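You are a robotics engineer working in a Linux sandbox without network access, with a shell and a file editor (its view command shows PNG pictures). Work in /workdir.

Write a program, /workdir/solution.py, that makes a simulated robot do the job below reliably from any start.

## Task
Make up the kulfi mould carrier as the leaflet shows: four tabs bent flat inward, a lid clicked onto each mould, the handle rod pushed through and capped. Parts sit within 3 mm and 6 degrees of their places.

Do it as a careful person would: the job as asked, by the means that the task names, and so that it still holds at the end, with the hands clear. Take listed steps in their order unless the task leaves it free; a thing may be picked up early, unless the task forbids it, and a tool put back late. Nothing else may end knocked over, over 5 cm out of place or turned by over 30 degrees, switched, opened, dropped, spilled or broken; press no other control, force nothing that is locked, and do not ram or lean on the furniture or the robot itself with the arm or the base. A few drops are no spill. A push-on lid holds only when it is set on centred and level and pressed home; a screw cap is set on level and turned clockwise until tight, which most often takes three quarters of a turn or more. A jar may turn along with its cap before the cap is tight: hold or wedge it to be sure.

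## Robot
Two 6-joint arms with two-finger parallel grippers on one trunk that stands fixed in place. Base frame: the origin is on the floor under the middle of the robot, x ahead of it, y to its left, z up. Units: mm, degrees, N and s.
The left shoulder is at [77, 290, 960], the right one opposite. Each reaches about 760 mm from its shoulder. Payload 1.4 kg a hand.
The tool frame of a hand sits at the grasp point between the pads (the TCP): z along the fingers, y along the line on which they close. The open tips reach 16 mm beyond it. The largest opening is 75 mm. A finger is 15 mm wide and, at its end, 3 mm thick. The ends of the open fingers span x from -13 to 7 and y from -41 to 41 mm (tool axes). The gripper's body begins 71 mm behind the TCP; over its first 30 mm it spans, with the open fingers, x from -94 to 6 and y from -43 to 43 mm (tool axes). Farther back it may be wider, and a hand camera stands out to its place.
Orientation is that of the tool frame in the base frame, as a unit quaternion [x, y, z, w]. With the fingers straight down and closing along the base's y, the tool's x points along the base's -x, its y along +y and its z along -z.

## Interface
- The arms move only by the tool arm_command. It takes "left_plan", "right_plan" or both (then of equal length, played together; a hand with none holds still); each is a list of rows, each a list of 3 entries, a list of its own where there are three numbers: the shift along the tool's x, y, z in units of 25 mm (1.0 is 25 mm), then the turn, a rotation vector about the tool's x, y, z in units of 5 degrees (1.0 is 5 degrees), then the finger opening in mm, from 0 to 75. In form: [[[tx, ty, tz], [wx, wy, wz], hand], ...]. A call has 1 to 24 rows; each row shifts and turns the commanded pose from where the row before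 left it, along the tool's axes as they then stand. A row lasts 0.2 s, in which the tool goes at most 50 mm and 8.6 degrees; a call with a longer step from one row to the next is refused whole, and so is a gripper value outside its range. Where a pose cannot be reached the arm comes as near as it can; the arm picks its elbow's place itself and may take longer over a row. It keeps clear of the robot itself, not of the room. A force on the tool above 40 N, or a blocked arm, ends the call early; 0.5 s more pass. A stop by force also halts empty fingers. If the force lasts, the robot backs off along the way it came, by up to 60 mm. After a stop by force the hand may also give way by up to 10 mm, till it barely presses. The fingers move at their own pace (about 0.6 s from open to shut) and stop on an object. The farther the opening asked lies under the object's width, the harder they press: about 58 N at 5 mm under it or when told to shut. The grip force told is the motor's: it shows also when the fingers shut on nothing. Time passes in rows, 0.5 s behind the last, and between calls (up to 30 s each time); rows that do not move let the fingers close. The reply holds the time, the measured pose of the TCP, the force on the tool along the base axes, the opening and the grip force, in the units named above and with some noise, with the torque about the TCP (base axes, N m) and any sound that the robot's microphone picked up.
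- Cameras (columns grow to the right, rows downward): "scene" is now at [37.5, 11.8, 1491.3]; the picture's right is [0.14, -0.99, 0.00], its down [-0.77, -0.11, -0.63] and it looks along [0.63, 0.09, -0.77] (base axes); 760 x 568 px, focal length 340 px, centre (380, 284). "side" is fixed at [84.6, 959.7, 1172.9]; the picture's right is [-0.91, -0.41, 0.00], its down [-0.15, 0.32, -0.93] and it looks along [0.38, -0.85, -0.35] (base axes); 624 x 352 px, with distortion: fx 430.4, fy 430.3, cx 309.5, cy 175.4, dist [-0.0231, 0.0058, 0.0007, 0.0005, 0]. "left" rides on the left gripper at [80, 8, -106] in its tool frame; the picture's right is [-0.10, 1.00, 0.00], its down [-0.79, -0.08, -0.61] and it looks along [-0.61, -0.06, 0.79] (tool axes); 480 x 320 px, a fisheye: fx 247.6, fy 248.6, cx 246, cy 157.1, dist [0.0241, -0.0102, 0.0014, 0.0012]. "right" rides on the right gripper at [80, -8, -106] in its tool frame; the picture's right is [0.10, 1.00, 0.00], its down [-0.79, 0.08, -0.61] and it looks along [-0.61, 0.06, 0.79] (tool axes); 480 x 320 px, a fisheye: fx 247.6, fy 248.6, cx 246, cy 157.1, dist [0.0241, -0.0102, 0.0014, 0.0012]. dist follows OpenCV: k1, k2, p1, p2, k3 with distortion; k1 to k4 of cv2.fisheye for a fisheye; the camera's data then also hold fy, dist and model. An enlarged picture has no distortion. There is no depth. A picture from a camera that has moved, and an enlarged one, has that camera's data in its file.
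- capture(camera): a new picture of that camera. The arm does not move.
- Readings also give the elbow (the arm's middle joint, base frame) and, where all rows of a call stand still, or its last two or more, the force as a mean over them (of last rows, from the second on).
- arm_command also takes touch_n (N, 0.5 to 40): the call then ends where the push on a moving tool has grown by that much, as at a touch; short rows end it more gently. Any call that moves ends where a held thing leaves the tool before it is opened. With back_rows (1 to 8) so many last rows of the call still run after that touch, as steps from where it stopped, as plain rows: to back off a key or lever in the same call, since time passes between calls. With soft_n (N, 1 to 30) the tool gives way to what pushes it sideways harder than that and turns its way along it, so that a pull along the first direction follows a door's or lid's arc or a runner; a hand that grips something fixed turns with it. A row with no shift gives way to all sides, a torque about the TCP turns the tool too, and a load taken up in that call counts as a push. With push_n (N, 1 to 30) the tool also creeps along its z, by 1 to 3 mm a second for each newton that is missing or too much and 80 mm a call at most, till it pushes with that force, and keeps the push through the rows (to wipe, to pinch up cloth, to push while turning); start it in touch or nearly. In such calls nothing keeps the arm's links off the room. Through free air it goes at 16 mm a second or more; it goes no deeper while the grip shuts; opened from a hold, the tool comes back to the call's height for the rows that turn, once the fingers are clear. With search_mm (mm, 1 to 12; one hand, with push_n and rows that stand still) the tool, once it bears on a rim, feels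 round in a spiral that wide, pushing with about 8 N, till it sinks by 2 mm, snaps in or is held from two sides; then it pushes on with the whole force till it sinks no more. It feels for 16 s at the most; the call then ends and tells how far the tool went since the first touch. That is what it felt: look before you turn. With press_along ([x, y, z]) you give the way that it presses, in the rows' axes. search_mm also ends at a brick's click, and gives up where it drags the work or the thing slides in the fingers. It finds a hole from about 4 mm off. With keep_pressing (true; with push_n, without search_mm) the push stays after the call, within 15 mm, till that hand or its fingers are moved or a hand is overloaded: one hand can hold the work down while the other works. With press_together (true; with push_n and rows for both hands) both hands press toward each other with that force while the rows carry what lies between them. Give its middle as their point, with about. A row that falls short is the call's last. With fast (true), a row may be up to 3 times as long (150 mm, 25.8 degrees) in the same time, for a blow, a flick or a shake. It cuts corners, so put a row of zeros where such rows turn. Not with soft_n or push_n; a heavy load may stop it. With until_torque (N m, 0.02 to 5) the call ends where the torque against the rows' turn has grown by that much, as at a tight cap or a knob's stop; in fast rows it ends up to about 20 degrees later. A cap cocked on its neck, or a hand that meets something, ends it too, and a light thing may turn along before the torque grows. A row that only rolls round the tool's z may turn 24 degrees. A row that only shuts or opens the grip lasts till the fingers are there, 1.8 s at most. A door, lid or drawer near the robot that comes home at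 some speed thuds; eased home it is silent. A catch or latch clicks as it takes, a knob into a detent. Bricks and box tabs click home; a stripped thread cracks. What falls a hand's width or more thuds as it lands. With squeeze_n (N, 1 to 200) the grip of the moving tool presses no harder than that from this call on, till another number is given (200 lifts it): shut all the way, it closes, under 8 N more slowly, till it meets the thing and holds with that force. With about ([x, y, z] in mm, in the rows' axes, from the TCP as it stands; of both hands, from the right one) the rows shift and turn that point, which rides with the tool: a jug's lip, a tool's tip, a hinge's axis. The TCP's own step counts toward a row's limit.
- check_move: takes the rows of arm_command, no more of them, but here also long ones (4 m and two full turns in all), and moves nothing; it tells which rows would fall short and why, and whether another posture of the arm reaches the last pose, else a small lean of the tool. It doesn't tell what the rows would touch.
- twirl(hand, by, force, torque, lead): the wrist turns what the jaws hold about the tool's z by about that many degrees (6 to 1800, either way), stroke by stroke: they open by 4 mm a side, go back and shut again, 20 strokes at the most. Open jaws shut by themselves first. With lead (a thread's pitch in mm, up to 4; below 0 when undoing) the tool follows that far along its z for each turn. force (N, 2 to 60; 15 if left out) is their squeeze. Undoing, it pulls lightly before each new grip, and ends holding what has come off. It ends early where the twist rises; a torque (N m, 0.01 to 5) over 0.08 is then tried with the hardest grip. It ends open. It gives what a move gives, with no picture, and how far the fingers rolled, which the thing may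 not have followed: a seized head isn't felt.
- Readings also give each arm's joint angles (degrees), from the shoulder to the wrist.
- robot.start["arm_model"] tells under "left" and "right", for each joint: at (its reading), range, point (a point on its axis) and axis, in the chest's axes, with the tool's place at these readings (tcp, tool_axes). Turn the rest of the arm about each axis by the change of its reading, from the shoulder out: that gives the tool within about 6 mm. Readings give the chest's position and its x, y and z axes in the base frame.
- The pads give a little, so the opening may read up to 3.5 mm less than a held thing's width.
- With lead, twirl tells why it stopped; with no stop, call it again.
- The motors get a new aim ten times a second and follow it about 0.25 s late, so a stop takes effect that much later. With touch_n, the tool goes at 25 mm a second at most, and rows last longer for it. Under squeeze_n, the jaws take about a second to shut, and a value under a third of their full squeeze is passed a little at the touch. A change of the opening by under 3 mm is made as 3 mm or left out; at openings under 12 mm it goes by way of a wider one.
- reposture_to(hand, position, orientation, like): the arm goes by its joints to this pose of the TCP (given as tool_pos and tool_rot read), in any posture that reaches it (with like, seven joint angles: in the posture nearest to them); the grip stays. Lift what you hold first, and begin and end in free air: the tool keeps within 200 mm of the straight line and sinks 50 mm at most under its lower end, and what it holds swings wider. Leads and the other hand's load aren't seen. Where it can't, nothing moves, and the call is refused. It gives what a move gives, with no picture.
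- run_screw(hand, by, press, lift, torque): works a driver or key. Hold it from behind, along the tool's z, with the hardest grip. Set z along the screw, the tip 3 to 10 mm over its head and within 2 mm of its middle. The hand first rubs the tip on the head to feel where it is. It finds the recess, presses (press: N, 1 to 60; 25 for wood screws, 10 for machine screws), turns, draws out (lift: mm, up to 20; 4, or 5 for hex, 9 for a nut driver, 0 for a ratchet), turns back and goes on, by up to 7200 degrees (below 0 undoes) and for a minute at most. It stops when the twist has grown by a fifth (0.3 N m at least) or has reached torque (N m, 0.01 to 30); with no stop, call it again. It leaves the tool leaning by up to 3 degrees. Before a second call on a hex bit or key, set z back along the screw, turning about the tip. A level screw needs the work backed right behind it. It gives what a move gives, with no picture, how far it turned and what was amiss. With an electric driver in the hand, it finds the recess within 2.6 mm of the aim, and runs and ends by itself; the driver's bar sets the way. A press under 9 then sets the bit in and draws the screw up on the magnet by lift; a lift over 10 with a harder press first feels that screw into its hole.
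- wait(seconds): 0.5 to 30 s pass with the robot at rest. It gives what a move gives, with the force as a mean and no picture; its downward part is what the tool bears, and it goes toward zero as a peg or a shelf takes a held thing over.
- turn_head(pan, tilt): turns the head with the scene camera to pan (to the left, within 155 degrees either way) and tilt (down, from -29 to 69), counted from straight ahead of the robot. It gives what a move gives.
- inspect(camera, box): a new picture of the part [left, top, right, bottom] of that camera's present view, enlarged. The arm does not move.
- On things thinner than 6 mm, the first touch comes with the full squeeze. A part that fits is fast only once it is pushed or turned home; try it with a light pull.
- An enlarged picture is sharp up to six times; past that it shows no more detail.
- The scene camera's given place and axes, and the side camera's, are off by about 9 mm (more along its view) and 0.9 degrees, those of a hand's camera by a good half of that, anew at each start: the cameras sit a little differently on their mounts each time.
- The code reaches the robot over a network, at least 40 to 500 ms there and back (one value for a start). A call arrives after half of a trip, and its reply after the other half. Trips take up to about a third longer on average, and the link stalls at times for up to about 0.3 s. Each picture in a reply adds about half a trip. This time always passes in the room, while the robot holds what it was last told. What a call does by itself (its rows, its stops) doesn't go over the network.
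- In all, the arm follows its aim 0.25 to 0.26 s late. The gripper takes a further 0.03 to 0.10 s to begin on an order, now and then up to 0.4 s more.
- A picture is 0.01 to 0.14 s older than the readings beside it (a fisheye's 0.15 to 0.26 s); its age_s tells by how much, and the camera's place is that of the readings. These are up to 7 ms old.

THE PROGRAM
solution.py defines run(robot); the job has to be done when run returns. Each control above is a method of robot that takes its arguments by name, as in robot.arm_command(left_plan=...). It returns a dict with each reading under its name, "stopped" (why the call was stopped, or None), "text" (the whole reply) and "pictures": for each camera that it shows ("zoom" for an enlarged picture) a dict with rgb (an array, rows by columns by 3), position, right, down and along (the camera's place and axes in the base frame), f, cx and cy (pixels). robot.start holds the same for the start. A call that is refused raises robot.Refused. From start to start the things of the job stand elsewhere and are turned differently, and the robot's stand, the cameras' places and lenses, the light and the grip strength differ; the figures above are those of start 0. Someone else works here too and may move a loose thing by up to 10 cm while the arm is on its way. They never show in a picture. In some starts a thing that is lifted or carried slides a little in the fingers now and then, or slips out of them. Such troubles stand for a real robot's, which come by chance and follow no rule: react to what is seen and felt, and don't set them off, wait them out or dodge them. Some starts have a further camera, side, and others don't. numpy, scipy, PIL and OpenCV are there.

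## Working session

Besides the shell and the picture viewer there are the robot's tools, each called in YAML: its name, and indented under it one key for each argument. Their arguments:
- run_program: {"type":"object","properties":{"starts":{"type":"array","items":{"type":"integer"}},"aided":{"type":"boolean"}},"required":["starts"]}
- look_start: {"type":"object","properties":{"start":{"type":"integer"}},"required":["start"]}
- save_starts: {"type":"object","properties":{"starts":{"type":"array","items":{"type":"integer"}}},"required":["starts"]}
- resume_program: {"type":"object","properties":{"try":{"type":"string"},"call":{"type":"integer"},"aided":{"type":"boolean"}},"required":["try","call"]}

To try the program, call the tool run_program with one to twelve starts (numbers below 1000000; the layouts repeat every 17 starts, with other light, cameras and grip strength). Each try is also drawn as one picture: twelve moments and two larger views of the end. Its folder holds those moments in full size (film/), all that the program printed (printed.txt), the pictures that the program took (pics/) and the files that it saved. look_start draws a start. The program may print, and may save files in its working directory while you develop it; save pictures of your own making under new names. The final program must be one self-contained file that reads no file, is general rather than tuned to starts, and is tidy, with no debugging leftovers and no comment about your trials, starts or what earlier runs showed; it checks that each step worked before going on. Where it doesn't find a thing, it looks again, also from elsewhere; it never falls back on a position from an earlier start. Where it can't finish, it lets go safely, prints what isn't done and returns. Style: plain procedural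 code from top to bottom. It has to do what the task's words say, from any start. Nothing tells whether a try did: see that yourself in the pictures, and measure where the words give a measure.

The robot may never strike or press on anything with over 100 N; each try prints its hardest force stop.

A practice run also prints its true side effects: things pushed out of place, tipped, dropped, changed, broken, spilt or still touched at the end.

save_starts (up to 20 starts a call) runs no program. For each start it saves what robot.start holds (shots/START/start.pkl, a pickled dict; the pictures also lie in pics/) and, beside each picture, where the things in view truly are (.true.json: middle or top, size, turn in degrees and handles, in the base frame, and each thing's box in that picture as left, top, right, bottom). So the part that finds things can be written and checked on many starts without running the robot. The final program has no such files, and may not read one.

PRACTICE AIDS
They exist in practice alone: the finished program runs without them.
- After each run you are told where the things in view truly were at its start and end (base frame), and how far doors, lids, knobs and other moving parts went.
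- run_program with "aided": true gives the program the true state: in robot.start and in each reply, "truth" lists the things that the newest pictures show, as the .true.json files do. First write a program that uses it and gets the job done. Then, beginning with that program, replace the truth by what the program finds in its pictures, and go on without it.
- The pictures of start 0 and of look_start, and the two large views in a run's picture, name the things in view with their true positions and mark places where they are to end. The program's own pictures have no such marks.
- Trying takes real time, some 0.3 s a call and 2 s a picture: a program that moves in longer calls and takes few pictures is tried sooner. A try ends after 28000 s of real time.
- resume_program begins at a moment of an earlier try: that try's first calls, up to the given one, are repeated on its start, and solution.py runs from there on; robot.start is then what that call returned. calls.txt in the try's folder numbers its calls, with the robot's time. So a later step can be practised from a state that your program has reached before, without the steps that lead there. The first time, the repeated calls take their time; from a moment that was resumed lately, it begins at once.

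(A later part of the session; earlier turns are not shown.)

```bash
cd /workdir/dev; cat base.py shape.py see.py
```

```text
import numpy as np
import cv2
from scipy.spatial import ConvexHull
from scipy.spatial.transform import Rotation

SIDES = {"left": 1.0, "right": -1.0}
UP = np.array([0.0, 0.0, 1.0])


def unit(v):
    v = np.asarray(v, float)
    return v / np.maximum(np.linalg.norm(v, axis=-1, keepdims=True), 1e-12)


def turn(v):
    return cv2.Rodrigues(np.radians(np.array(v, float)))[0]


def turn_vector(R):
    return np.degrees(Rotation.from_matrix(R).as_rotvec())


def frame(R=None, p=(0, 0, 0)):
    T = np.eye(4)
    if R is not None:
        T[:3, :3] = R
    T[:3, 3] = p
    return T


def inv(T):
    return frame(T[:3, :3].T, -T[:3, :3].T @ T[:3, 3])


def apply(T, P):
    return np.asarray(P, float) @ T[:3, :3].T + T[:3, 3]


def moved(T, x):
    """T shifted by x[:3] and turned about its own origin by x[3:], both along the outer axes."""
    return frame(turn(x[3:6]) @ T[:3, :3], T[:3, 3] + x[:3])


def difference(A, B):
    return np.r_[A[:3, 3] - B[:3, 3], turn_vector(A[:3, :3] @ B[:3, :3].T)]


def shifted(T, d):
    return frame(T[:3, :3], T[:3, 3] + np.asarray(d, float))


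def blend(A, B, t):
    return frame(A[:3, :3] @ turn(t * turn_vector(A[:3, :3].T @ B[:3, :3])), A[:3, 3] + t * (B[:3, 3] - A[:3, 3]))


def gap(A, B):
    return np.linalg.norm(A[:3, 3] - B[:3, 3]), np.linalg.norm(turn_vector(A[:3, :3].T @ B[:3, :3]))


def hand_axes(azimuth, tilt, roll=0.0):
    return turn([0, 0, azimuth]) @ turn([0, 180 - tilt, 0]) @ turn([0, 0, roll])


LOW = np.array([-148.0, -88, 2, -88, 2, -118])
HIGH = np.array([173.0, 118, 175, 88, 178, 118])


def link_frames(side, q):
    s = SIDES[side]
    steps = [((60, 300 * s, 960), (0, 0, -s * q[0])), ((20, 0, 0), (0, q[1], 0)), ((0, 0, 264), (0, q[2], 0)),
             ((-60, 0, 245), (0, q[3], 0)), ((0, 0, 74), (-s * (q[4] - 90), 0, 0)), ((0, 0, 0), (0, 0, -s * q[5])),
             ((44, 0, 166.3), (0, 0, 0))]
    T, out = np.eye(4), []
    for p, v in steps:
        T = T @ frame(turn(v), p)
        out.append(T)
    return out


def joints_for(side, T):
    s = SIDES[side]
    w = apply(T, [-44, 0, -166.3]) - [60, 300 * s, 960]
    a = np.arctan2(w[1], w[0])
    R = turn([0, 0, -np.degrees(a)]) @ T[:3, :3]
    pitch = np.arctan2(R[0, 2], R[2, 2]) % (2 * np.pi)
    lean = -np.arcsin(np.clip(R[1, 2], -1, 1))
    rest = turn([-np.degrees(lean), 0, 0]) @ turn([0, -np.degrees(pitch), 0]) @ R
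    r, h = np.hypot(w[0], w[1]) - 20 - 74 * np.sin(pitch), w[2] - 74 * np.cos(pitch)
    fore, kink = np.hypot(60, 245), np.arctan2(60, 245)
    c = (r * r + h * h - 264 ** 2 - fore ** 2) / (2 * 264 * fore)
    if abs(c) > 1:
        return None
    bend = np.arccos(c)
    shoulder = np.arctan2(r, h) - np.arctan2(fore * np.sin(bend), 264 + fore * c)
    q = np.degrees([-s * a, shoulder, bend + kink, pitch - shoulder - bend - kink, np.pi / 2 - s * lean,
                    -s * np.arctan2(rest[1, 0], rest[0, 0])])
    return (q + 180) % 360 - 180


def read_pose(r, side):
    return frame(Rotation.from_quat(r[side + "_tool_rot"]).as_matrix(), r[side + "_tool_pos"])


def read_joints(r, side):
    return np.delete(np.array(r[side + "_joint angles"], float), 2)


def camera_pose(pic):
    U, _, V = np.linalg.svd(np.array([pic["right"], pic["down"], pic["along"]], float).T)
    return frame(U @ V, pic["position"])


def to_pixels(pic, C):
    C = np.asarray(C, float)
    if pic.get("model") == "fisheye":
        rho = np.maximum(np.hypot(C[..., 0], C[..., 1]), 1e-9)
        th = np.arctan2(rho, C[..., 2])
        k = pic["dist"]
        t2 = th * th
        m = th * (1 + t2 * (k[0] + t2 * (k[1] + t2 * (k[2] + t2 * k[3])))) / rho
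    else:
        m = 1 / np.maximum(C[..., 2], 1e-3)
    return np.stack([pic["cx"] + pic["f"] * m * C[..., 0], pic["cy"] + pic.get("fy", pic["f"]) * m * C[..., 1]], -1)


def to_rays(pic, uv):
    uv = np.asarray(uv, float)
    x, y = (uv[..., 0] - pic["cx"]) / pic["f"], (uv[..., 1] - pic["cy"]) / pic.get("fy", pic["f"])
    if pic.get("model") != "fisheye":
        return unit(np.stack([x, y, np.ones_like(x)], -1))
    d = np.maximum(np.hypot(x, y), 1e-9)
    th, k = d.copy(), pic["dist"]
    for _ in range(6):
        t2 = th * th
        th = d / (1 + t2 * (k[0] + t2 * (k[1] + t2 * (k[2] + t2 * k[3]))))
    return np.stack([np.sin(th) * x / d, np.sin(th) * y / d, np.cos(th)], -1)


# ---------------------------------------------------------------- the parts: outlines to look for, solids to avoid

TABLE = 760.0
HOLES = [(x, y) for x in (-58.0, 0.0, 58.0) for y in (-33.0, 33.0)]
TABS = [(x, y) for x in (-100.0, 100.0) for y in (-42.0, 42.0)]
EAR, EYE, WALL, TAB_TOP = 110.7, 84.0, 50.0, 72.0
MOULD_HEIGHT, LID_HEIGHT, CAP_HEIGHT, SHAFT = 87.0, 12.0, 16.0, 238.0
PLAIN, GOLD, RED, DARK = np.array([[0, 0, 0], [0.4, 0.4, -0.8], [0.8, -0.6, -0.2], [-0.33, -0.33, -0.33]])
PROFILES = {"lid": [(22.8, 0), (22.1, 10.5), (20.5, 12)], "cap": [(9.8, 0), (9.8, 14.3), (8.2, 16)],
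            "mould": [(13, 0), (20, 75), (20, 87)], "head": [(8.2, -16), (9.8, -14.3), (9.8, 0)],
            "shaft": [(4, 0), (4, 235.5), (2, 238)]}


def line(a, b, count, tone=PLAIN):
    a, b = np.array(a, float), np.array(b, float)
    t = (np.arange(count) + 0.8) / (count + 0.6)
    return np.hstack([a + np.outer(t, b - a), np.tile(np.r_[unit(b - a), tone], (count, 1))])


def ring(centre, radius, count, tone=PLAIN, u=(1, 0, 0), v=(0, 1, 0)):
    a = np.arange(count) * 2 * np.pi / count
    out, along = np.outer(np.cos(a), u) + np.outer(np.sin(a), v), np.outer(-np.sin(a), u) + np.outer(np.cos(a), v)
    return np.hstack([np.array(centre) + radius * out, along, np.tile(tone, (count, 1))])


def silhouette(profile, eye, count, tone):
    """Outline of a convex turned part as seen from eye."""
    P = np.array(profile, float)
    normals = np.vstack([[0, -1], unit(np.diff(P, axis=0)[:, ::-1] * [1, -1]), [0, 1]])
    parts = []
    for (r, z), below, above in zip(P, normals, normals[1:]):
        M = ring((0, 0, z), r, count, tone)
        view = np.c_[M[:, :2] @ eye[:2] / r - r, np.full(count, eye[2] - z)]
        parts.append(M[(view @ below) * (view @ above) < 0])
    for a, b, n in zip(P, P[1:], normals[1:]):
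        c = (a[0] - n[1] * (eye[2] - a[1]) / n[0]) / max(np.hypot(eye[0], eye[1]), 1e-6)
        if abs(c) < 1 and b[1] - a[1] > 5:
            for angle in np.arctan2(eye[1], eye[0]) + np.arccos(c) * np.array([-1, 1]):
                w = np.array([np.cos(angle), np.sin(angle)])
                parts.append(line([*a[0] * w, a[1]], [*b[0] * w, b[1]], int(2 + (b[1] - a[1]) / 7), tone))
    return np.vstack(parts)


def plate_outline():
    M = [ring((x, y, 0), 18.5, 20) for x, y in HOLES]
    for x, y in TABS:
        for e in (-1, 1):
            M += [line((x + 1.9 * e, y - 7, 0), (x + 1.9 * e, y + 7, 0), 3), line((x - 1, y + 8.3 * e, 0), (x + 1, y + 8.3 * e, 0), 1)]
    for s in (-1, 1):
        x = s * EAR
        M += [line((-111, 62.5 * s, 0), (111, 62.5 * s, 0), 26), line((x, -9, 95), (x, 9, 95), 4),
              ring((x, 0, EYE), 4.5, 10, PLAIN, (0, 1, 0), (0, 0, 1))]
        for t in (-1, 1):
            M += [line((111 * s, 15 * t, 0), (111 * s, 62.5 * t, 0), 7), line((x, 12.5 * t, 0), (x, 12.5 * t, 92), 12)]
    return np.vstack(M)


def pan_outline():
    M = []
    for s in (-1, 1):
        x = 100 * s
        M += [line((-100, 60 * s, 15), (100, 60 * s, 15), 26), line((-100, 60.5 * s, 0.3), (100, 60.5 * s, 0.3), 12),
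              line((x, -60, 0.3), (x, 60, 0.3), 8), line((x, -34, WALL), (x, 34, WALL), 10)]
        for t in (-1, 1):
            M += [line((x, 50 * t, WALL), (x, 60 * t, WALL), 2), line((x, 60 * t, 15), (x, 60 * t, WALL), 5)]
    return np.vstack(M)


def tab_outline():
    M = [line((0, -3, 22), (0, 3, 22), 2)]
    for e in (-1, 1):
        M += [line((0, 7 * e, 3), (0, 7 * e, 18), 4), line((0, 7 * e, 18), (0, 3 * e, 22), 1)]
    return np.vstack(M)


def block_outline():
    M = [ring((x, y, 28), 15.8, 16, DARK) for x in (-62, 0, 62) for y in (-32, 32)]
    for s in (-1, 1):
        M += [line((-95, 62.5 * s, 28), (95, 62.5 * s, 28), 20), line((95 * s, -62.5, 28), (95 * s, 62.5, 28), 14)]
    return np.vstack(M)


def polyline(corners, count, tone=PLAIN):
    return np.vstack([line(a, b, count, tone) for a, b in zip(corners, corners[1:])])


def carried(T, M):
    return np.hstack([apply(T, M[:, :3]), M[:, 3:6] @ T[:3, :3].T, M[:, 6:]])


OUTLINES = {"plate": plate_outline(), "block": block_outline(), "tab": tab_outline(),
            "leaflet": polyline([(0, -210, 1), (0, 210, 1), (150, 210, 260), (150, -210, 260), (0, -210, 1)], 16),
            "beam": polyline([(90, -100, 80), (0, -100, 80), (0, -100, 0), (0, 100, 0), (150, 100, 0), (300, 100, 0)], 12, DARK)}
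OUTLINES["pan"] = np.vstack([pan_outline()] + [carried(frame(None, (x, y, WALL)), tab_outline()) for x, y in TABS])


def outline(kind, eye):
    """Edge samples (point, tangent, colour inside) of a part in its own frame."""
    if kind == "lid":
        return silhouette(PROFILES["lid"], eye, 48, GOLD)
    if kind == "cap":
        return silhouette(PROFILES["cap"], eye, 32, RED)
    if kind == "rod":
        return np.vstack([silhouette(PROFILES["head"], eye, 32, RED), silhouette(PROFILES["shaft"], eye, 12, PLAIN)])
    if kind == "mould":
        return ring((0, 0, MOULD_HEIGHT), 18.0, 40, DARK)
    return OUTLINES.get(kind, np.zeros((0, 9)))


def convex(corners):
    corners = np.array(corners, float)
    centre = (corners.min(0) + corners.max(0)) / 2
    return {"faces": np.unique(ConvexHull(corners).equations.round(5), axis=0), "centre": centre,
            "radius": np.linalg.norm(corners - centre, axis=1).max(), "corners": corners}


def box(xs, ys, zs):
    return convex([(x, y, z) for x in xs for y in ys for z in zs])


def drum(profile):
    return convex(np.vstack([ring((0, 0, z), r, 12)[:, :3] for r, z in profile]))


SOLIDS = {"lid": [drum([(23, 0), (23, 12)])], "cap": [drum([(10, 0), (10, 16)])], "mould": [drum(PROFILES["mould"])],
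          "rod": [drum([(10, -16), (10, 0)]), drum([(4, 0), (4, SHAFT)])],
          "plate": [box((-111, 111), (-62.5, 62.5), (-1, 0))] + [box((x - 0.5, x + 0.5), (-12.5, 12.5), (0, 95)) for x in (-EAR, EAR)],
          "pan": [box((x - 0.5, x + 0.5), (-60, 60), (0, WALL)) for x in (-100, 100)]
          + [box((-100, 100), (y - 0.5, y + 0.5), (0, 15)) for y in (-60, 60)]
          + [box((x - 0.5, x + 0.5), (y - 7, y + 7), (WALL, TAB_TOP)) for x, y in TABS],
          "block": [box((-95, 95), (-62.5, 62.5), (0, 28))],
          "leaflet": [convex([(x, y, z) for x, z in ((0, 0), (150, 260), (170, 0)) for y in (-210, 210)])],
          "beam": [box((0, 700), (-100, 100), (0, 84)),
                   convex([(x, y, z) for x in (100, 530) for y, z in ((85, 84), (-100, 84), (-100, 330))])]}


FINGER_Z = (16, 8, -2, -14, -30, -48, -71)
FINGER_BACK = (-5.3, -10.9, -20.3, -31.3, -45.1, -64, -90)
FINGER_THICK = (2.85, 4.1, 6.1, 7.7, 15, 22.5, 25)
HAND_BODY = [box((-94, 6), (-45, 45), (-100, -71)), box((-75, -13), (-31, 31), (-200, -100)),
             box((-13, 75), (-12, 12), (-126, -110)), box((72, 102), (-23, 23), (-134, -100))]


def finger_solids(width):
    pieces = []
    for s in (-1, 1):
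        cuts = [[(6, s * width / 2, z), (6, s * (width / 2 + t), z), (x, s * width / 2, z), (x, s * (width / 2 + 0.4 * t + 1), z)]
                for z, x, t in zip(FINGER_Z, FINGER_BACK, FINGER_THICK)]
        pieces += [convex(sum(cuts[:4], [])), convex(sum(cuts[3:], []))]
    return pieces


def finger_outline(s, width):
    back = [(x, s * (width / 2 + y), z) for x, y, z in zip(FINGER_BACK, (0.2, 0, 0.2, 1, 1.9), FINGER_Z)]
    outer = [(6, s * (width / 2 + t), z) for t, z in zip(FINGER_THICK[:6], FINGER_Z)]
    return np.vstack([polyline(back, 6, DARK), polyline(outer, 6, DARK), line(back[0], (6, back[0][1], 16), 4, DARK)])


# ---------------------------------------------------------------- fitting outlines to pictures

MIDDLES = {"lid": (0, 0, 6), "cap": (0, 0, 8), "rod": (0, 0, -8), "mould": (0, 0, MOULD_HEIGHT), "beam": (60, 0, 40)}


def make_view(pic):
    view = dict(pic)
    view["soft"] = cv2.GaussianBlur(np.asarray(pic["rgb"], np.float32)[..., :3] + 25, (0, 0), 0.7)
    return view


def in_picture(view, uv, border=3):
    h, w = view["soft"].shape[:2]
    return (uv[..., 0] > border) & (uv[..., 0] < w - 1 - border) & (uv[..., 1] > border) & (uv[..., 1] < h - 1 - border)


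def sample(image, uv):
    uv = np.asarray(uv, np.float32)
    return cv2.remap(image, uv[..., 0], uv[..., 1], cv2.INTER_LINEAR, borderMode=cv2.BORDER_REPLICATE)


def hidden(P, eye, blocker, grow):
    """Which points lie behind the solids of blocker, grown by grow."""
    back = inv(blocker["pose"])
    P, eye = apply(back, P), apply(back, eye)
    length = np.linalg.norm(eye - P, axis=1)
    out = np.zeros(len(P), bool)
    for piece in blocker.get("solids") or SOLIDS[blocker["kind"]]:
        F = piece["faces"]
        a, b = P @ F[:, :3].T + F[:, 3] - grow, F[:, :3] @ eye + F[:, 3] - grow
        t = a / np.where(abs(a - b) < 1e-9, 1e-9, a - b)
        enter, leave = np.where(a > 0, t, 0).max(1), np.where(b > 0, t, 1).min(1)
        out |= ~((a > 0) & (b > 0)).any(1) & (enter < leave) & (leave * length > 4)
    return out


def visible_outline(thing, eye, blockers):
    own = thing["outline"] if "outline" in thing else outline(thing["kind"], apply(inv(thing["pose"]), eye))
    M = carried(thing["pose"], own)
    keep = np.ones(len(M), bool)
    for b in blockers:
        if b is not thing or b["kind"] in ("plate", "pan"):
            keep &= ~hidden(M[:, :3], eye, b, b.get("blur", 1.0) if b is not thing else -0.3)
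    return M[keep]


def project(view, camera, M, middle):
    """Pixels of edge samples, their outward normals and the pixels' motion along these for a shift of the samples."""
    C = apply(inv(camera), M[:, :3])
    uv = to_pixels(view, C)
    slope = np.stack([to_pixels(view, C + 0.1 * axis) - uv for axis in camera[:3, :3]], -1) / 0.1
    along = unit(np.einsum("nij,nj->ni", slope, M[:, 3:6]))
    n = np.c_[along[:, 1], -along[:, 0]]
    if middle is not None:
        n *= np.where(((uv - to_pixels(view, apply(inv(camera), middle))) * n).sum(1) < 0, -1, 1)[:, None]
    elif len(n):
        n *= -1
    return uv, n, np.einsum("ni,nij->nj", n, slope), in_picture(view, uv) & (C[:, 2] > 15)


def middle_of(thing):
    middle = thing.get("middle", MIDDLES.get(thing["kind"]))
    return None if middle is None else apply(thing["pose"], middle)


def find_edges(view, uv, n, tone, reach):
    """Offset along n to the likeliest edge within reach pixels, and its strength between 0 and 1."""
    s = np.arange(-np.ceil(reach.max()) - 3, np.ceil(reach.max()) + 3.1, 0.5)
    across = np.c_[n[:, 1], -n[:, 0]]
    strip = sum(sample(view["soft"], (uv + k * across)[:, None] + s[:, None] * n[:, None]) for k in (-1.2, 0, 1.2)) / 3
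    plain, g, s = strip[:, :-2] - strip[:, 2:], np.log(strip[:, :-2] / strip[:, 2:]), s[1:-1]
    grey = g.mean(2)
    g = np.where(tone.any(1)[:, None], np.maximum((g * tone[:, None]).sum(2), 0),
                 np.sqrt(grey ** 2 + 6 * ((g - grey[..., None]) ** 2).sum(2)))
    x = s / reach[:, None]
    score = ((g >= np.roll(g, 1, 1)) & (g > np.roll(g, -1, 1)) & (abs(x) <= 1)) * g / (g + 0.1) * np.exp(-x * x)
    i, k = np.arange(len(g)), np.clip(score.argmax(1), 3, len(s) - 4)
    strength = g[i, k] * (score.max(1) > 0) * (g[i, k] > 0.015)
    slope = (plain * plain[i, k][:, None]).sum(2)
    k = k - 2 + slope[i[:, None], k[:, None] + np.arange(-2, 3)].argmax(1)
    a, b, c = slope[i, k - 1], slope[i, k], slope[i, k + 1]
    return s[k] + np.clip(0.25 * (a - c) / np.minimum(a - 2 * b + c, -1e-6), -0.3, 0.3), strength / (strength + 0.04)


def adjust(views, camera, camera_spread, loose, blockers, reaches):
    """Fits the camera and the things of loose, a list of (thing, spreads along its own axes), to edges in the views.

    Moves the things, notes how well each matches, and returns the camera with the information gained on it."""
    size = 6 + 6 * len(loose)
    prior = np.diag(np.r_[np.zeros(6), np.ravel([1 / np.square(s) for _, s in loose])])
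    prior[:6, :6] = np.linalg.inv(camera_spread)
    first, starts, x = camera, [t["pose"] for t, _ in loose], np.zeros(size)
    for reach in reaches:
        blocks = []
        for k, (thing, _) in enumerate(loose):
            M = visible_outline(thing, camera[:3, 3], blockers)
            good, seen, R = 0, 0, starts[k][:3, :3]
            for view in views:
                uv, n, g, ok = project(view, camera, M, middle_of(thing))
                if ok.sum() < 4:
                    continue
                P, g = M[ok, :3], g[ok]
                scale = view["f"] / np.linalg.norm(P - camera[:3, 3], axis=1)
                span = np.clip(reach * scale, 1.8, 25)
                off, weight = find_edges(view, uv[ok], n[ok], M[ok, 6:], span)
                J = np.hstack([-g, -np.radians(np.cross(P - camera[:3, 3], g)), g @ R,
                               np.radians(np.cross(P - thing["pose"][:3, 3], g)) @ R])
                blocks.append((np.r_[0:6, 6 + 6 * k:12 + 6 * k], J, off, weight, span / 3.5))
                good, seen = good + ((weight > 0.35) & (abs(off) < np.maximum(0.9, 0.7 * scale))).sum(), seen + ok.sum()
            thing["match"], thing["seen"] = good / max(seen, 1), seen
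        step, H = np.zeros(size), prior
        for sweep in range(4):
            H, b = prior.copy(), -prior @ x
            for columns, J, off, weight, soft in blocks:
                w = weight / (1 + ((J @ step[columns] - off) / soft / (1 if sweep else 2.5)) ** 2) / np.maximum(soft, 0.8) ** 2
                H[np.ix_(columns, columns)] += J.T @ (w[:, None] * J)
                b[columns] += J.T @ (w * off)
            step = np.linalg.solve(H, b)
        x += step
        camera = moved(first, x[:6])
        for k, (thing, _) in enumerate(loose):
            thing["pose"] = starts[k] @ moved(np.eye(4), x[6 + 6 * k:12 + 6 * k])
    return camera, np.linalg.inv(np.linalg.inv(H)[:6, :6]) - prior[:6, :6]


def edge_field(view, tone, blur):
    """Edge directions as two planes: plain gradients for a colour, doubled angles for edges of any kind."""
    key = (tuple(tone), round(blur, 1))
    if key not in view:
        image = cv2.GaussianBlur(np.log(view["soft"]), (0, 0), 0.8)
        gx, gy = cv2.Sobel(image, -1, 1, 0) / 8, cv2.Sobel(image, -1, 0, 1) / 8
        if tone.any():
            field = -np.dstack([gx @ tone, gy @ tone])
            field /= np.linalg.norm(field, axis=2, keepdims=True) + 0.06
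        else:
            gx, gy = [3 * g - 2 * g.mean(2, keepdims=True) for g in (gx, gy)]
            field = np.dstack([(gx * gx - gy * gy).mean(2), 2 * (gx * gy).mean(2)])
            field /= np.linalg.norm(field, axis=2, keepdims=True) + 0.001
        view[key] = cv2.GaussianBlur(field.astype(np.float32), (0, 0), blur)
    return view[key]


def scan(view, camera, thing, shifts, step, blockers=()):
    """Edge support for the thing at each of the shifts of its pose."""
    probe = dict(thing, pose=shifted(thing["pose"], shifts.mean(0)))
    M = visible_outline(probe, camera[:3, 3], [probe, *blockers])
    if len(M) < 4:
        return np.zeros(len(shifts))
    M = M[::max(1, len(M) // 70)]
    n = project(view, camera, M, middle_of(probe))[1]
    R = camera[:3, :3]
    C = ((shifts - shifts.mean(0)) @ R)[:, None].astype(np.float32) + apply(inv(camera), M[:, :3]).astype(np.float32)
    uv = to_pixels(view, C)
    blur = max(0.8, 0.55 * step * view["f"] / np.linalg.norm(probe["pose"][:3, 3] - camera[:3, 3]))
    total = 0
    for tone in np.unique(M[:, 6:], axis=0):
        some = (M[:, 6:] == tone).all(1)
        a, b = n[some].T
        want = np.c_[a, b] if tone.any() else np.c_[a * a - b * b, 2 * a * b]
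        support = (sample(edge_field(view, tone, blur), uv[:, some]) * want.astype(np.float32)).sum(2)
        total = total + (support * in_picture(view, uv[:, some])).sum(1)
    return total / len(M)


def candidates(views, camera, kind, poses, area, step, count, apart):
    """The best supported poses of a kind: each of poses shifted over area, ((x0, x1), (y0, y1))."""
    grid = np.array([(x, y, 0) for x in np.arange(*area[0], step) for y in np.arange(*area[1], step)], float)
    found = []
    for view in views:
        inside = grid[in_picture(view, to_pixels(view, apply(inv(camera), grid + poses[0][:3, 3])), 0)]
        for shifts in np.array_split(inside, len(inside) // 8000 + 1) if len(inside) else []:
            for pose in poses:
                score = scan(view, camera, {"kind": kind, "pose": pose}, shifts, step)
                for _ in range(count if len(poses) < 4 else 1):
                    k = score.argmax()
                    found.append((score[k], shifted(pose, shifts[k])))
                    score[np.linalg.norm(shifts - shifts[k], axis=1) < apart] = -1
    best = []
    for score, pose in sorted(found, key=lambda f: -f[0]):
        if len(best) < count and all(gap(pose, b["pose"])[0] > apart or gap(pose, b["pose"])[1] > 5 for b in best):
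            best.append({"kind": kind, "pose": pose, "support": score})
    return best
```

```bash
cd /workdir/dev; cat survey.py arm.py
```

```text
# ---------------------------------------------------------------- finding the parts from the head

WORK_AREA = ((290, 790), (-520, 760))
STILL = np.eye(6) * 1e-8
STANDING = [10, 10, 0.05, 0.01, 0.01, 4]
SPREADS = {"plate": [10, 10, 3, 0.5, 3, 4], "rod": [0.1, 10, 10, 4, 0.2, 1]}
FILL = {"lid": (GOLD, 9, 20, 70, 0.3), "cap": (RED, 12, 7, 40, 0.3), "mould": (DARK, MOULD_HEIGHT, 13, 25, 0.45)}


def upright(x, y, z=TABLE, yaw=0.0):
    return frame(turn([0, 0, yaw]), (x, y, z))


def has_its_colour(views, camera, thing, blockers):
    """Whether the inside of a lid, cap or mould's mouth is gold, red or dark, where it shows."""
    tone, z, radius, share, least = FILL[thing["kind"]]
    P = apply(thing["pose"], np.vstack([ring((0, 0, z), radius * k, 12)[:, :3] for k in (0.5, 1)]))
    for b in blockers:
        if b is not thing:
            P = P[~hidden(P, camera[:3, 3], b, 1.0)]
    values = []
    for view in views:
        uv = to_pixels(view, apply(inv(camera), P))
        uv = uv[in_picture(view, uv)]
        if len(uv):
            usual = np.percentile(view["soft"][::8, ::8].reshape(-1, 3), 60, axis=0)
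            values += list(np.log(sample(view["soft"], uv[None])[0] / usual) @ tone)
    return len(values) > 3 and np.percentile(values, share) > least


def best_fit(views, camera, guesses, spread, blockers):
    for thing in guesses:
        adjust(views, camera, STILL, [(thing, spread)], blockers + [thing], [8, 6, 4, 3, 2, 1.5])
    return max(guesses, key=lambda t: t["match"] * min(t["seen"], 60), default={"match": 0})


def find_large(views, camera, kind, area, blockers, loose_height=False):
    yaws = range(-20, 21, 4) if kind in ("leaflet", "beam") else range(0, 180, 5)
    lies = ((0, 17), (6, 13), (-6, 13)) if kind == "plate" else ((0, 0),)
    poses = [frame(turn([0, 0, yaw]) @ turn([0, tilt, 0]), (0, 0, TABLE + z)) for yaw in yaws for tilt, z in lies]
    guesses = candidates(views, camera, kind, poses, area, 8 if kind in ("leaflet", "beam") else 5, 4, 15)
    spread = np.maximum(SPREADS.get(kind, STANDING), [0, 0, 12, 1, 1, 0] if loose_height else 0)
    thing = best_fit(views, camera, guesses, spread, blockers)
    return thing if thing["match"] > 0.5 else None


def find_round(views, camera, kind, area, blockers, count):
    found = []
    for thing in candidates(views, camera, kind, [upright(0, 0)], area, 2.5, 30 if kind == "mould" else 2 * count + 2, 16):
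        if has_its_colour(views, camera, thing, blockers):
            adjust(views, camera, STILL, [(thing, SPREADS.get(kind, STANDING))], blockers, [4, 3, 2, 1.5, 1.5])
            if thing["match"] > (0.8 if kind == "mould" else 0.4) and thing["seen"] > 9 and has_its_colour(views, camera, thing, blockers):
                found.append(thing)
    kept = []
    for thing in sorted(found, key=lambda t: -t["match"]):
        if all(np.linalg.norm((thing["pose"] - k["pose"])[:2, 3]) > 20 for k in kept):
            kept.append(thing)
    return kept[:count]


def find_rod(views, camera, area, blockers):
    guesses = []
    for spot in candidates(views, camera, "cap", [upright(0, 0, TABLE + 12)], area, 2.5, 5, 20):
        x, y = spot["pose"][:2, 3]
        lying = [frame(turn([0, 0, yaw]) @ turn([0, 90, 0]), (0, 0, TABLE + 20)) for yaw in np.arange(0, 360, 2.0)]
        guesses += candidates(views, camera, "rod", lying, ((x - 16, x + 17), (y - 16, y + 17)), 3, 1, 10)
    rod = best_fit(views, camera, sorted(guesses, key=lambda t: -t["support"])[:3], SPREADS["rod"], blockers)
    return rod if rod["match"] > 0.45 else None


def level_camera(views, camera, things):
    """The head camera's true height and lean, from the sizes of parts that stand level on the table."""
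    for thing in things:
        if thing["kind"] != "plate":
            p, R = thing["pose"][:3, 3], thing["pose"][:3, :3]
            p = p + (p - camera[:3, 3]) * (TABLE - p[2]) / (p[2] - camera[2, 3])
            thing["pose"] = upright(*p, np.degrees(np.arctan2(R[1, 0], R[0, 0])))
    loose = [(t, np.array(SPREADS.get(t["kind"], STANDING)) * [4, 4, 2, 1, 1, 1]) for t in things]
    return adjust(views, camera, np.diag([0.01, 0.01, 15, 1, 1, 0.001]) ** 2, loose, things, [6, 5, 4, 3, 2, 2, 1.5, 1.5])[0]


# ---------------------------------------------------------------- where a hand truly is

# An arm's errors: base (6), joint zeros (6), camera mount (6), play of the joints (6).
ERROR_SPREAD = np.r_[12, 12, 2, 0.12, 0.12, 1, 0.6, 0.8, 1.5, 2, 1, 3, 3, 3, 5, 0.3, 0.3, 0.3, 0.04, 0.03, 0.03, 0.05, 0.15, 0.15]
PLAY = 0.13
UNMODELLED = np.diag([0.6, 0.6, 0.6, 0.12, 0.12, 0.12]) ** 2


def new_arm(side, start):
    pose = read_pose(start, side)
    errors = np.zeros(24)
    errors[18] = PLAY
    return {"side": side, "aim": pose, "read": pose, "grip": 75.0, "width": start[side + "_width"], "load": None,
            "mount": inv(pose) @ camera_pose(start["pictures"][side]), "errors": errors, "spread": np.diag(ERROR_SPREAD ** 2),
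            "fix": np.eye(4), "q": joints_for(side, pose), "lag": np.zeros(6)}


def base_of(arm, errors):
    pivot = frame(None, (400, 0, 850))
    return moved(pivot, errors[:6]) @ inv(pivot)


def modelled_hand(arm, errors):
    return base_of(arm, errors) @ link_frames(arm["side"], arm["q"] + errors[6:12] - errors[18:] * arm["lag"])[-1]


def modelled_camera(arm, errors):
    return modelled_hand(arm, errors) @ moved(arm["mount"], errors[12:18])


def hand_pose(arm):
    return arm["fix"] @ modelled_hand(arm, arm["errors"])


def hand_body(arm, pose=None):
    return {"kind": "hand", "pose": hand_pose(arm) if pose is None else pose, "blur": 2.5,
            "solids": finger_solids(arm["width"]) + HAND_BODY[:2]}


def carried_thing(arm):
    arm["load"]["pose"] = hand_pose(arm) @ arm["hold"]
    return arm["load"]


def note_joints(arm, q):
    if q is not None:
        arm["lag"], arm["q"] = np.clip(arm["lag"] + (q - arm["q"]) / PLAY, -1, 1), q


def camera_slopes(arm, errors):
    camera = modelled_camera(arm, errors)
    return camera, np.array([difference(modelled_camera(arm, errors + 0.05 * e), camera) / 0.05 for e in np.eye(24)]).T


def learn(arm, camera, information):
    """Updates the arm's errors with a camera pose that was measured against the parts."""
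    noise = np.linalg.inv(information + 1e-4 * np.eye(6)) + UNMODELLED
    errors, P = arm["errors"], arm["spread"]
    for _ in range(2):
        expected, H = camera_slopes(arm, errors)
        gain = P @ H.T @ np.linalg.inv(H @ P @ H.T + noise)
        errors = arm["errors"] + gain @ (difference(camera, expected) + H @ (errors - arm["errors"]))
    arm["errors"], arm["spread"] = errors, P - gain @ H @ P


def fit_mount(arm, views):
    """Finds how the camera sits on the hand from the outline of the open fingers."""
    fingers = [{"kind": "finger", "pose": np.eye(4), "outline": finger_outline(s, arm["width"]),
                "middle": (-8, s * (arm["width"] / 2 + 6), -20)} for s in (-1, 1)]
    shifts = np.array([(x, y, 0.0) for x in range(-14, 15) for y in range(-10, 11)])
    support = sum(scan(v, arm["mount"], f, shifts, 1.5) for f in fingers for v in views)
    spread = np.diag(ERROR_SPREAD[12:18] ** 2)
    mount, information = adjust(views, shifted(arm["mount"], -shifts[support.argmax()]), 2 * spread,
                                [(f, [1e-3] * 6) for f in fingers], [], [3, 3, 2, 2, 1.5, 1, 1])
    if min(f["match"] for f in fingers) < 0.35:
        return False
    noise = np.linalg.inv(information + 1e-4 * np.eye(6)) + np.diag([0.4, 0.3, 0.6, 0.3, 0.3, 0.3]) ** 2
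    gain = spread @ np.linalg.inv(spread + noise)
    arm["errors"][12:18], arm["spread"][12:18, 12:18] = gain @ difference(mount, arm["mount"]), spread - gain @ spread
    return True


def in_sight(view, camera, things):
    out = []
    for t in things:
        M = outline(t["kind"], apply(inv(t["pose"]), camera[:3, 3]))
        C = apply(inv(camera) @ t["pose"], M[:, :3])
        if (in_picture(view, to_pixels(view, C)) & (C[:, 2] > 15) & (np.linalg.norm(C, axis=1) < 520)).sum() > 8:
            out.append(t)
    return out


def rough_camera(view, camera, marks, blockers):
    """The turn and shift of a hand camera that lay the known parts best over its picture."""
    shifts = np.array([(x, y, 0.0) for x in range(-48, 49, 3) for y in range(-48, 49, 3)])
    best = (-np.inf, camera)
    for roll in range(-8, 9, 2):
        tried = moved(camera, np.r_[0, 0, 0, 0, 0, roll])
        support = sum(scan(view, tried, t, shifts, 6, blockers) * min(len(visible_outline(t, tried[:3, 3], blockers)), 120) for t in marks)
        if support.max() > best[0]:
            best = (support.max(), shifted(tried, -shifts[support.argmax()]))
    return best[1]


def place_hand(arm, views, things, focus=()):
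    """Fits the hand's camera to the known parts, and the things of focus, (thing, spreads), to the pictures."""
    note_joints(arm, joints_for(arm["side"], camera_pose(views[0]) @ inv(arm["mount"])))
    arm["fix"] = np.eye(4)
    camera, H = camera_slopes(arm, arm["errors"])
    spread = H @ arm["spread"] @ H.T + UNMODELLED
    marks = [dict(t) for t in in_sight(views[0], camera, things)
             if t["kind"] not in ("leaflet", "beam") and all(t is not f for f, _ in focus)]
    load = [carried_thing(arm)] if arm["load"] and all(arm["load"] is not f for f, _ in focus) else []
    blockers = marks + [f for f, _ in focus] + load + [hand_body(arm)]
    doubt = np.sqrt(np.trace(spread[:3, :3])) + 4 * np.sqrt(np.trace(spread[3:, 3:]))
    reaches = [4, 3, 2, 1.5, 1]
    start = camera
    if doubt > 5 and marks:
        start, reaches = rough_camera(views[0], camera, marks, blockers[-1:]), [10, 10, 7, 5] + reaches
        blockers[-1]["pose"] = start @ inv(camera) @ blockers[-1]["pose"]
    loose = [(t, np.array([0.5, 0.5, 0.4, 0.15, 0.15, 0.15]) * (3 if t["kind"] == "rod" else 1)) for t in marks] + list(focus)
    camera, information = adjust(views, start, spread, loose, blockers, reaches)
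    seen = sum(t["seen"] for t in marks)
    match = sum(t["match"] * t["seen"] for t in marks) / max(seen, 1)
    if match > 0.55 and seen > 60:
        learn(arm, camera, information)
    arm["fix"] = camera @ inv(modelled_camera(arm, arm["errors"]))
    return match, seen


HOLD_SPREADS = {"lid": [2, 0.3, 1.5, 0.6, 2.5, 1], "mould": [2, 0.3, 2, 0.4, 3, 1], "cap": [2, 0.3, 1.5, 0.6, 4, 1],
                "plate": [1, 2, 3, 2, 2, 1], "pan": [1, 2, 3, 2, 2, 1], "rod": [2, 0.3, 3, 0.4, 3, 1]}


def fit_load(arm, views, scale=1.0):
    """Measures how the carried thing sits in the fingers. Returns how well its outline matches."""
    kind, mount = arm["load"]["kind"], moved(arm["mount"], arm["errors"][12:18])
    thing = {"kind": kind, "pose": arm["hold"]}
    if kind == "mould":
        body = silhouette(PROFILES[kind], apply(inv(arm["hold"]), mount[:3, 3]), 32, PLAIN)
        thing["outline"] = np.vstack([outline(kind, UP), body[body[:, 2] < 74]])
    hand = dict(hand_body(arm, np.eye(4)), blur=1.2)
    adjust(views, mount, STILL, [(thing, scale * np.array(HOLD_SPREADS[kind]))], [thing, hand], [6 * scale, 4 * scale, 3, 2, 1.5, 1, 1])
    if thing["match"] > 0.45:
        arm["hold"] = thing["pose"]
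    return thing["match"]
```

```bash
cd /workdir/dev; cat plan.py steps.py
```

```text
# ---------------------------------------------------------------- keeping clear of things

def skin(pieces, spacing):
    """Points over the faces of convex pieces, each with the room it stands for."""
    points = []
    for piece in pieces:
        hull = ConvexHull(piece["corners"])
        dense = [hull.points[hull.vertices]]
        for a, b, c in hull.points[hull.simplices]:
            n = int(2 * max(np.linalg.norm(b - a), np.linalg.norm(c - a), np.linalg.norm(c - b)) / spacing) + 1
            dense.append([a + (b - a) * i / n + (c - a) * j / n for i in range(n + 1) for j in range(n + 1 - i)])
        dense = np.vstack(dense)
        points.append(dense[np.unique(np.round(dense / spacing), axis=0, return_index=True)[1]])
    points = np.vstack(points)
    return np.c_[points, np.full(len(points), max(0.0, 0.4 * spacing - 1.6))]


FINGER_SKIN = np.vstack([skin(finger_solids(0)[2:3], 4), skin(finger_solids(0)[3:], 10)])
BODY_SKIN = skin(HAND_BODY, 16)
SKINS = {kind: skin(SOLIDS[kind], 14 if kind in ("plate", "pan") else 7) for kind in ("lid", "cap", "mould", "rod", "plate", "pan")}


def hand_skin(width):
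    finger = FINGER_SKIN + [0, width / 2, 0, 0]
    return np.vstack([finger, finger * [1, -1, 1, 1], BODY_SKIN])


def placed(T, points):
    return np.c_[apply(T, points[:, :3]), points[:, 3]]


def link_balls(side, q):
    F = link_frames(side, q)
    joints = np.array([F[2][:3, 3], apply(F[2], (-60, 0, 60)), F[3][:3, 3], F[4][:3, 3]])
    return np.array([[*(a + t * (b - a)), 45] for a, b in zip(joints, joints[1:]) for t in (0.25, 0.5, 0.75, 1)])


def obstacles(w, arm, without=()):
    """All solids that an arm has to keep clear of, as (faces, centre, radius)."""
    other = w["arms"]["left" if arm["side"] == "right" else "right"]
    things = [t for t in w["things"] if all(t is not x for x in without)]
    things.append({"pose": hand_pose(other), "solids": finger_solids(other["width"]) + HAND_BODY})
    things.append({"pose": np.eye(4), "solids": [box(*np.add.outer(b[:3], (-b[3], b[3]))) for b in link_balls(other["side"], other["q"])[1::2]]})
    if other["load"]:
        things.append(carried_thing(other))
    field = []
    for t in things:
        back = inv(t["pose"])
        field += [(p["faces"] @ back, apply(t["pose"], p["centre"]), p["radius"]) for p in t.get("solids") or SOLIDS[t["kind"]]]
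    return field


def room_for(field, points, most=30.0):
    """The least distance from points (x, y, z, radius) to the solids, up to most."""
    low, high = (points[:, :3] - points[:, 3:]).min(0), (points[:, :3] + points[:, 3:]).max(0)
    for faces, centre, radius in field:
        if np.linalg.norm(centre - np.clip(centre, low, high)) - radius < most:
            near = points[np.linalg.norm(points[:, :3] - centre, axis=1) - points[:, 3] - radius < most]
            if len(near):
                most = min(most, ((near[:, :3] @ faces[:, :3].T + faces[:, 3]).max(1) - near[:, 3]).min())
    return most


def joints_to(arm, T, margin=1.0):
    """The motors' angles that put the hand at T, or None where it is out of reach."""
    q = joints_for(arm["side"], inv(arm["fix"] @ base_of(arm, arm["errors"])) @ T)
    if q is None:
        return None
    q = q - arm["errors"][6:12]
    return q if (q > LOW + margin).all() and (q < HIGH - margin).all() and q[2] > 23 + margin else None


def hand_room(arm, field, T, points, most=30.0):
    q = joints_to(arm, T)
    if q is None:
        return -99.0
    P = np.vstack([placed(T, points), link_balls(arm["side"], q)])
    return min(room_for(field, P, most), (P[:, 2] - P[:, 3])[np.r_[points[:, 2] < -25, np.ones(12, bool)]].min() - TABLE)


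def moving_skin(arm, width=None):
    points = hand_skin(arm["width"] if width is None else width)
    return np.vstack([points, placed(arm["hold"], SKINS[arm["load"]["kind"]])]) if arm["load"] else points


# ---------------------------------------------------------------- moving

class Trouble(Exception):
    pass


def note_reading(w, reply):
    for side, arm in w["arms"].items():
        arm["read"], arm["width"] = read_pose(reply, side), reply[side + "_width"]
        arm["force"] = np.array(reply[side + "_force"], float)
        note_joints(arm, joints_for(side, arm["read"]))
    w["heard"] += " ".join(str(v) for k, v in reply.items() if "sound" in k or "heard" in k).lower()


def play(w, arm, poses, **options):
    """Takes the commanded pose through poses, a row each. Returns the last reply."""
    for k in range(0, len(poses), 24):
        part = poses[k:k + 24]
        steps = [inv(a) @ b for a, b in zip([arm["aim"]] + part, part)]
        rows = [[list(D[:3, 3] / 25), list(turn_vector(D[:3, :3]) / 5), float(arm["grip"])] for D in steps]
        reply = w["robot"].arm_command(**{arm["side"] + "_plan": rows}, **options)
        if len(part) > 2 and not reply["stopped"]:
            note_joints(arm, joints_for(arm["side"], moved(part[-3], difference(arm["read"], arm["aim"]))))
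        note_reading(w, reply)
        arm["aim"] = part[-1]
        if reply["stopped"] or "push_n" in options or "soft_n" in options or gap(arm["aim"], arm["read"])[0] > 15:
            arm["aim"] = arm["read"]
        if reply["stopped"]:
            break
    return reply


def reading_for(arm, T):
    q = joints_to(arm, T, -1.5)
    if q is None:
        raise Trouble("a pose is out of the %s arm's reach" % arm["side"])
    slack = arm["errors"][18:]
    lag = np.clip(arm["lag"] + (q - (arm["q"] - slack * arm["lag"])) / 0.04, -1, 1)
    return link_frames(arm["side"], q + slack * lag)[-1]


def eased(count):
    t = np.arange(1, count + 1) / count
    return 0.4 * t + 0.6 * t * t * (3 - 2 * t)


def glide(w, arm, T, step=10.0, **options):
    """Moves the hand in a straight line to T."""
    end = moved(arm["aim"], difference(reading_for(arm, T), arm["read"]))
    far, wide = gap(arm["aim"], end)
    count = int(max(far / step, wide / (0.25 * step))) + 1
    return play(w, arm, [blend(arm["aim"], end, t) for t in eased(count)], **options)


def settle(w, arm, T, within=0.5, height=1.5, tries=4):
    """Takes up what the soft joints leave between the hand and T."""
    for _ in range(tries):
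        miss = difference(T, hand_pose(arm))
        if np.hypot(*miss[:2]) < within and abs(miss[2]) < height and np.linalg.norm(miss[3:]) < max(0.4, within / 2):
            break
        glide(w, arm, T)


def grip(w, arm, width, **options):
    arm["grip"] = width
    return play(w, arm, [arm["aim"]] * 2, **options)


def raised(arm, T, lift):
    """Joint angles for T lifted by lift, drawn in toward the shoulder as far as its reach asks."""
    inward = unit(np.r_[np.array([60, 300 * SIDES[arm["side"]]]) - T[:2, 3], 0])
    for pull in range(0, 200, 15):
        q = joints_to(arm, shifted(T, lift * UP + pull * inward), 3.0)
        if q is not None:
            return q
    return None


def joint_path(arm, corners):
    path = []
    for a, b in zip(corners, corners[1:]):
        poses = [link_frames(arm["side"], a + t * (b - a))[-1] for t in np.linspace(0, 1, 9)]
        far, wide = np.max([gap(p, q) for p, q in zip(poses, poses[1:])], axis=0) * 8
        path += [a + t * (b - a) for t in eased(int(max(far / 26, wide / 5.5, 1.0)) + 1)]
    return path


def travel(w, arm, T, width=None, without=()):
    """Takes the hand through free air to T, over whatever stands in the way."""
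    start = hand_pose(arm)
    arm["fix"] = np.eye(4)
    goal, field = joints_to(arm, T, -1.0), obstacles(w, arm, without)
    if goal is None:
        raise Trouble("a pose is out of the %s arm's reach" % arm["side"])
    points = moving_skin(arm, max(arm["width"], width or 0))
    base = base_of(arm, arm["errors"])

    def room(q):
        P = np.vstack([placed(base @ link_frames(arm["side"], q + arm["errors"][6:12])[-1], points), link_balls(arm["side"], q)])
        return min(room_for(field, P, 20.0), P[:, 2].min() - TABLE)

    first = joints_for(arm["side"], arm["aim"])
    first = arm["q"] if first is None else first
    ends = [(link_frames(arm["side"], q)[-1], room(q)) for q in (first, goal)]
    best = (-np.inf, None)
    for top in (None, 900, 935, 970, 1010, 1060):
        vias = [] if top is None else [raised(arm, P, top - P[2, 3]) for P in (start, T) if top > P[2, 3] + 10]
        if any(v is None for v in vias) or (top and not vias):
            continue
        path = joint_path(arm, [first] + vias + [goal])
        spare = np.inf
        for q in joint_path(arm, [first] + path)[1::1] if len(path) < 6 else path:
            P = link_frames(arm["side"], q)[-1]
            spare = min(spare, room(q) - min([18.0] + [r - 2 + 0.2 * gap(P, E)[0] for E, r in ends]))
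            if spare < best[0]:
                break
        if spare > best[0]:
            best = (spare, path)
        if spare >= 0:
            break
    if best[0] < -10:
        raise Trouble("no free way for the %s arm" % arm["side"])
    if width is not None:
        arm["grip"] = width
    reply = play(w, arm, [link_frames(arm["side"], q)[-1] for q in best[1]])
    if reply["stopped"]:
        raise Trouble("the %s arm was stopped on its way: %s" % (arm["side"], reply["stopped"]))


def park(w, arm):
    s = SIDES[arm["side"]]
    T = frame(hand_axes(60 * s, 12), (200, 540 * s, 1010))
    if gap(T, hand_pose(arm))[0] > 40:
        travel(w, arm, T)


# ---------------------------------------------------------------- looking

def all_of(w, kind):
    return [t for t in w["things"] if t["kind"] == kind]


def one(w, kind):
    return next(iter(all_of(w, kind)), None)


def drop(w, thing):
    w["things"] = [t for t in w["things"] if t is not thing]


def pixel_box(view, camera, points, shape, least):
    uv = to_pixels(view, apply(inv(camera), points))
    middle, half = (uv.min(0) + uv.max(0)) / 2, np.maximum((uv.max(0) - uv.min(0)) / 2, least)
    size = np.array(shape[1::-1]) - 1
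    middle = np.clip(middle, np.minimum(half, size / 2), np.maximum(size - half, size / 2))
    return [int(v) for v in np.r_[np.maximum(middle - half, 0), np.minimum(middle + half, size)]]


def head_zoom(w, points):
    box_ = pixel_box(w["wide"], w["head"], points, w["wide"]["rgb"].shape, 45)
    return make_view(w["robot"].inspect(camera="scene", box=box_)["pictures"]["zoom"])


def head_tiles(w):
    return [head_zoom(w, [(x, y, z) for x, z in ((310, TABLE), (740, TABLE + 90)) for y in span])
            for span in ((-470, -20), (-110, 340), (280, 730))]


def hand_zoom(w, arm, box_):
    return make_view(w["robot"].inspect(camera=arm["side"], box=box_)["pictures"]["zoom"])


def hand_view(w, arm):
    return make_view(w["robot"].capture(camera=arm["side"])["pictures"][arm["side"]])


def look(w, arm, focus=()):
    view = hand_view(w, arm)
    if arm["load"]:
        arm["load"]["match"] = fit_load(arm, [view])
    place_hand(arm, [view], w["things"], focus)
    return view


def first_survey(w):
    for arm in w["arms"].values():
        park(w, arm)
    w["robot"].turn_head(pan=10, tilt=55)
    w["wide"] = make_view(w["robot"].capture(camera="scene")["pictures"]["scene"])
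    w["head"] = camera_pose(w["wide"])
    views = head_tiles(w)
    areas = {"pan": ((360, 690), (-150, 450)), "block": ((430, 720), (-380, 150)), "plate": ((380, 690), (180, 740))}
    things = [t for t in (find_large(views, w["head"], kind, area, [], True) for kind, area in areas.items()) if t]
    w["head"] = level_camera(views, w["head"], things)
    for kind, area in (("leaflet", ((500, 780), (0, 520))), ("beam", ((360, 660), (-680, -200)))):
        things += [t for t in [find_large([w["wide"]], w["head"], kind, area, things)] if t]
    for kind, count in (("mould", 6), ("lid", 6), ("rod", 1), ("cap", 1)):
        found = [find_rod(views, w["head"], WORK_AREA, things)] if kind == "rod" else find_round(views, w["head"], kind, WORK_AREA, things, count)
        things += [t for t in found if t]
    w["things"] = things


def calibrate(w, arm):
    """Shows the hand's camera the parts from a few postures, to learn the arm's errors."""
    s = SIDES[arm["side"]]
    stops = {"left": [(0, 5, 0, (420, 330, 965)), (-25, 10, 50, (430, 150, 955)), (-20, 30, -50, (450, 220, 965))],
             "right": [(0, 5, 0, (400, -200, 965)), (30, 10, -45, (410, -50, 955)), (35, 30, 45, (440, 0, 965))]}[arm["side"]]
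    views, fingers = [], []
    for azimuth, tilt, roll, place in stops:
        travel(w, arm, frame(hand_axes(azimuth, tilt, roll), place), 75)
        views.append((hand_view(w, arm), arm["q"], arm["lag"]))
        fingers += [views[-1][0]] + ([hand_zoom(w, arm, [150, 90, 340, 250])] if len(views) == 1 else [])
    while not fit_mount(arm, fingers) and len(fingers) < 6:
        fingers.append(hand_zoom(w, arm, [150, 90, 340, 250]))
    for view, q, lag in views:
        arm["q"], arm["lag"] = q, lag
        place_hand(arm, [view], w["things"])


def new_world(robot):
    return {"robot": robot, "things": [], "heard": "", "arms": {side: new_arm(side, robot.start) for side in SIDES}}


# ---------------------------------------------------------------- taking and setting down

# For each kind: its width in the fingers, the opening to come with, the opening to let go with, the height to hover at.
HANDLING = {"lid": (45, 60, 52, 45), "mould": (40, 56, 48, 45), "cap": (20, 36, 30, 45), "rod": (8, 26, 22, 50),
            "plate": (1.5, 22, 16, 55), "pan": (1.5, 22, 16, 55)}


def tip_grasp(azimuth, tilt, point, depth):
    """A hand whose finger ends reach depth below point, which lies between their faces."""
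    R, a = hand_axes(azimuth, tilt), np.radians(tilt)
    along = min(16 - (depth - 6 * np.sin(a)) / np.cos(a), 12.0)
    return frame(R, np.array(point) - along * R[:, 2])


def grasps(kind):
    """Hand poses in a part's frame, each with a cost, and the turns about its z axis that leave the part the same."""
    if kind == "lid":
        return [(tip_grasp(0, t, (0, 0, 8), 6.5), t / 12) for t in (10, 20, 30, 38, 45, 50)], range(0, 360, 12)
    if kind == "cap":
        return [(tip_grasp(0, t, (0, 0, 11), 7), t / 12) for t in (0, 10, 20, 30, 40, 48)], range(0, 360, 12)
    if kind == "mould":
        return [(frame(hand_axes(0, t), (0, 0, 80)) @ frame(None, (0, 0, -4 - t / 15)), t / 12) for t in (10, 20, 30, 40, 48, 55, 61)], range(0, 360, 12)
    point = (EAR, 0, 72) if kind == "plate" else (100, 0, 42)
    return [(frame(hand_axes(a, t), point), abs(t - 15) / 12) for a in (-90, 90) for t in (0, 15, 25, 35, 45)], (0, 180)


def spun(T, angle):
    return T @ frame(turn([0, 0, angle]))


def merit(arm, field, T, width, heights):
    """How well a hand pose and the way down to it suit the arm: room in mm, less what a strained posture costs."""
    q = [joints_to(arm, shifted(T, h * UP), 2.0) for h in heights]
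    if any(x is None for x in q):
        return -99.0
    strain = max(0, 45 - q[-1][2]) / 8 + abs(q[0][4] - 90) / 25 + abs(q[0][5]) / 40
    room, points = 9.0, hand_skin(width)
    for h in heights:
        room = hand_room(arm, field, shifted(T, h * UP), points, room)
        if room < 0:
            break
    return min(room, 9.0, 4 * room - 9) - strain


def best_spin(arm, field, poses, G, spins, width, heights):
    return max(((merit(arm, field, spun(P, a) @ G, width, heights), spun(P, a)) for P in poses for a in spins), key=lambda m: m[0])


def plan_carry(w, arm, thing, goals, under=()):
    """The best way to take a thing and set it at one of goals: (merit, its pose to take it by, grasp, goal)."""
    _, come, leave, hover = HANDLING[thing["kind"]]
    options, spins = grasps(thing["kind"])
    arm["fix"] = np.eye(4)
    here, there = obstacles(w, arm, [thing]), obstacles(w, arm, [thing, *under])
    best = (-np.inf,)
    for G, cost in options:
        if 9 - cost > best[0]:
            take, pose = best_spin(arm, here, [thing["pose"]], G, spins, come, (0, 15, hover))
            if take - cost > best[0]:
                put, goal = best_spin(arm, there, goals, G, spins, leave + 2, (0, 20, 70 if thing["kind"] == "mould" else hover)) if goals else (take, None)
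                best = max(best, (min(take, put) + 0.1 * (take + put - 18) - cost, pose, G, goal), key=lambda b: b[0])
    return best


def lower_to(w, arm, T, stops=(12,)):
    """Comes straight down on T, righting the hand at each of the heights of stops."""
    for h in stops:
        glide(w, arm, shifted(T, h * UP))
        settle(w, arm, shifted(T, h * UP), 0.7, 4.0, 3)
    return glide(w, arm, T, 6.0)


def take(w, arm, thing, pose, G):
    """Looks at a thing from above it, grips it and lifts it a little."""
    size, come, _, hover = HANDLING[thing["kind"]]
    thing["pose"] = pose
    travel(w, arm, shifted(pose @ G, hover * UP), come)
    look(w, arm, [(thing, SPREADS.get(thing["kind"], STANDING))])
    T = thing["pose"] @ G
    lower_to(w, arm, T, (22,))
    settle(w, arm, T, 1.0, 1.0, 3)
    grip(w, arm, 0)
    if abs(arm["width"] - size + 1) > 3.5:
        raise Trouble("the fingers missed the %s" % thing["kind"])
    hold = inv(hand_pose(arm)) @ thing["pose"]
    hold[1, 3] = inv(G)[1, 3]
    drop(w, thing)
    arm["load"], arm["hold"] = thing, hold
    glide(w, arm, shifted(hand_pose(arm), (hover - 5) * UP))


def hand_for(arm, pose):
    return pose @ inv(arm["hold"])


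def let_go(w, arm, pose):
    thing = arm["load"]
    thing["pose"], arm["load"] = pose, None
    w["things"].append(thing)
    grip(w, arm, HANDLING[thing["kind"]][2])
```

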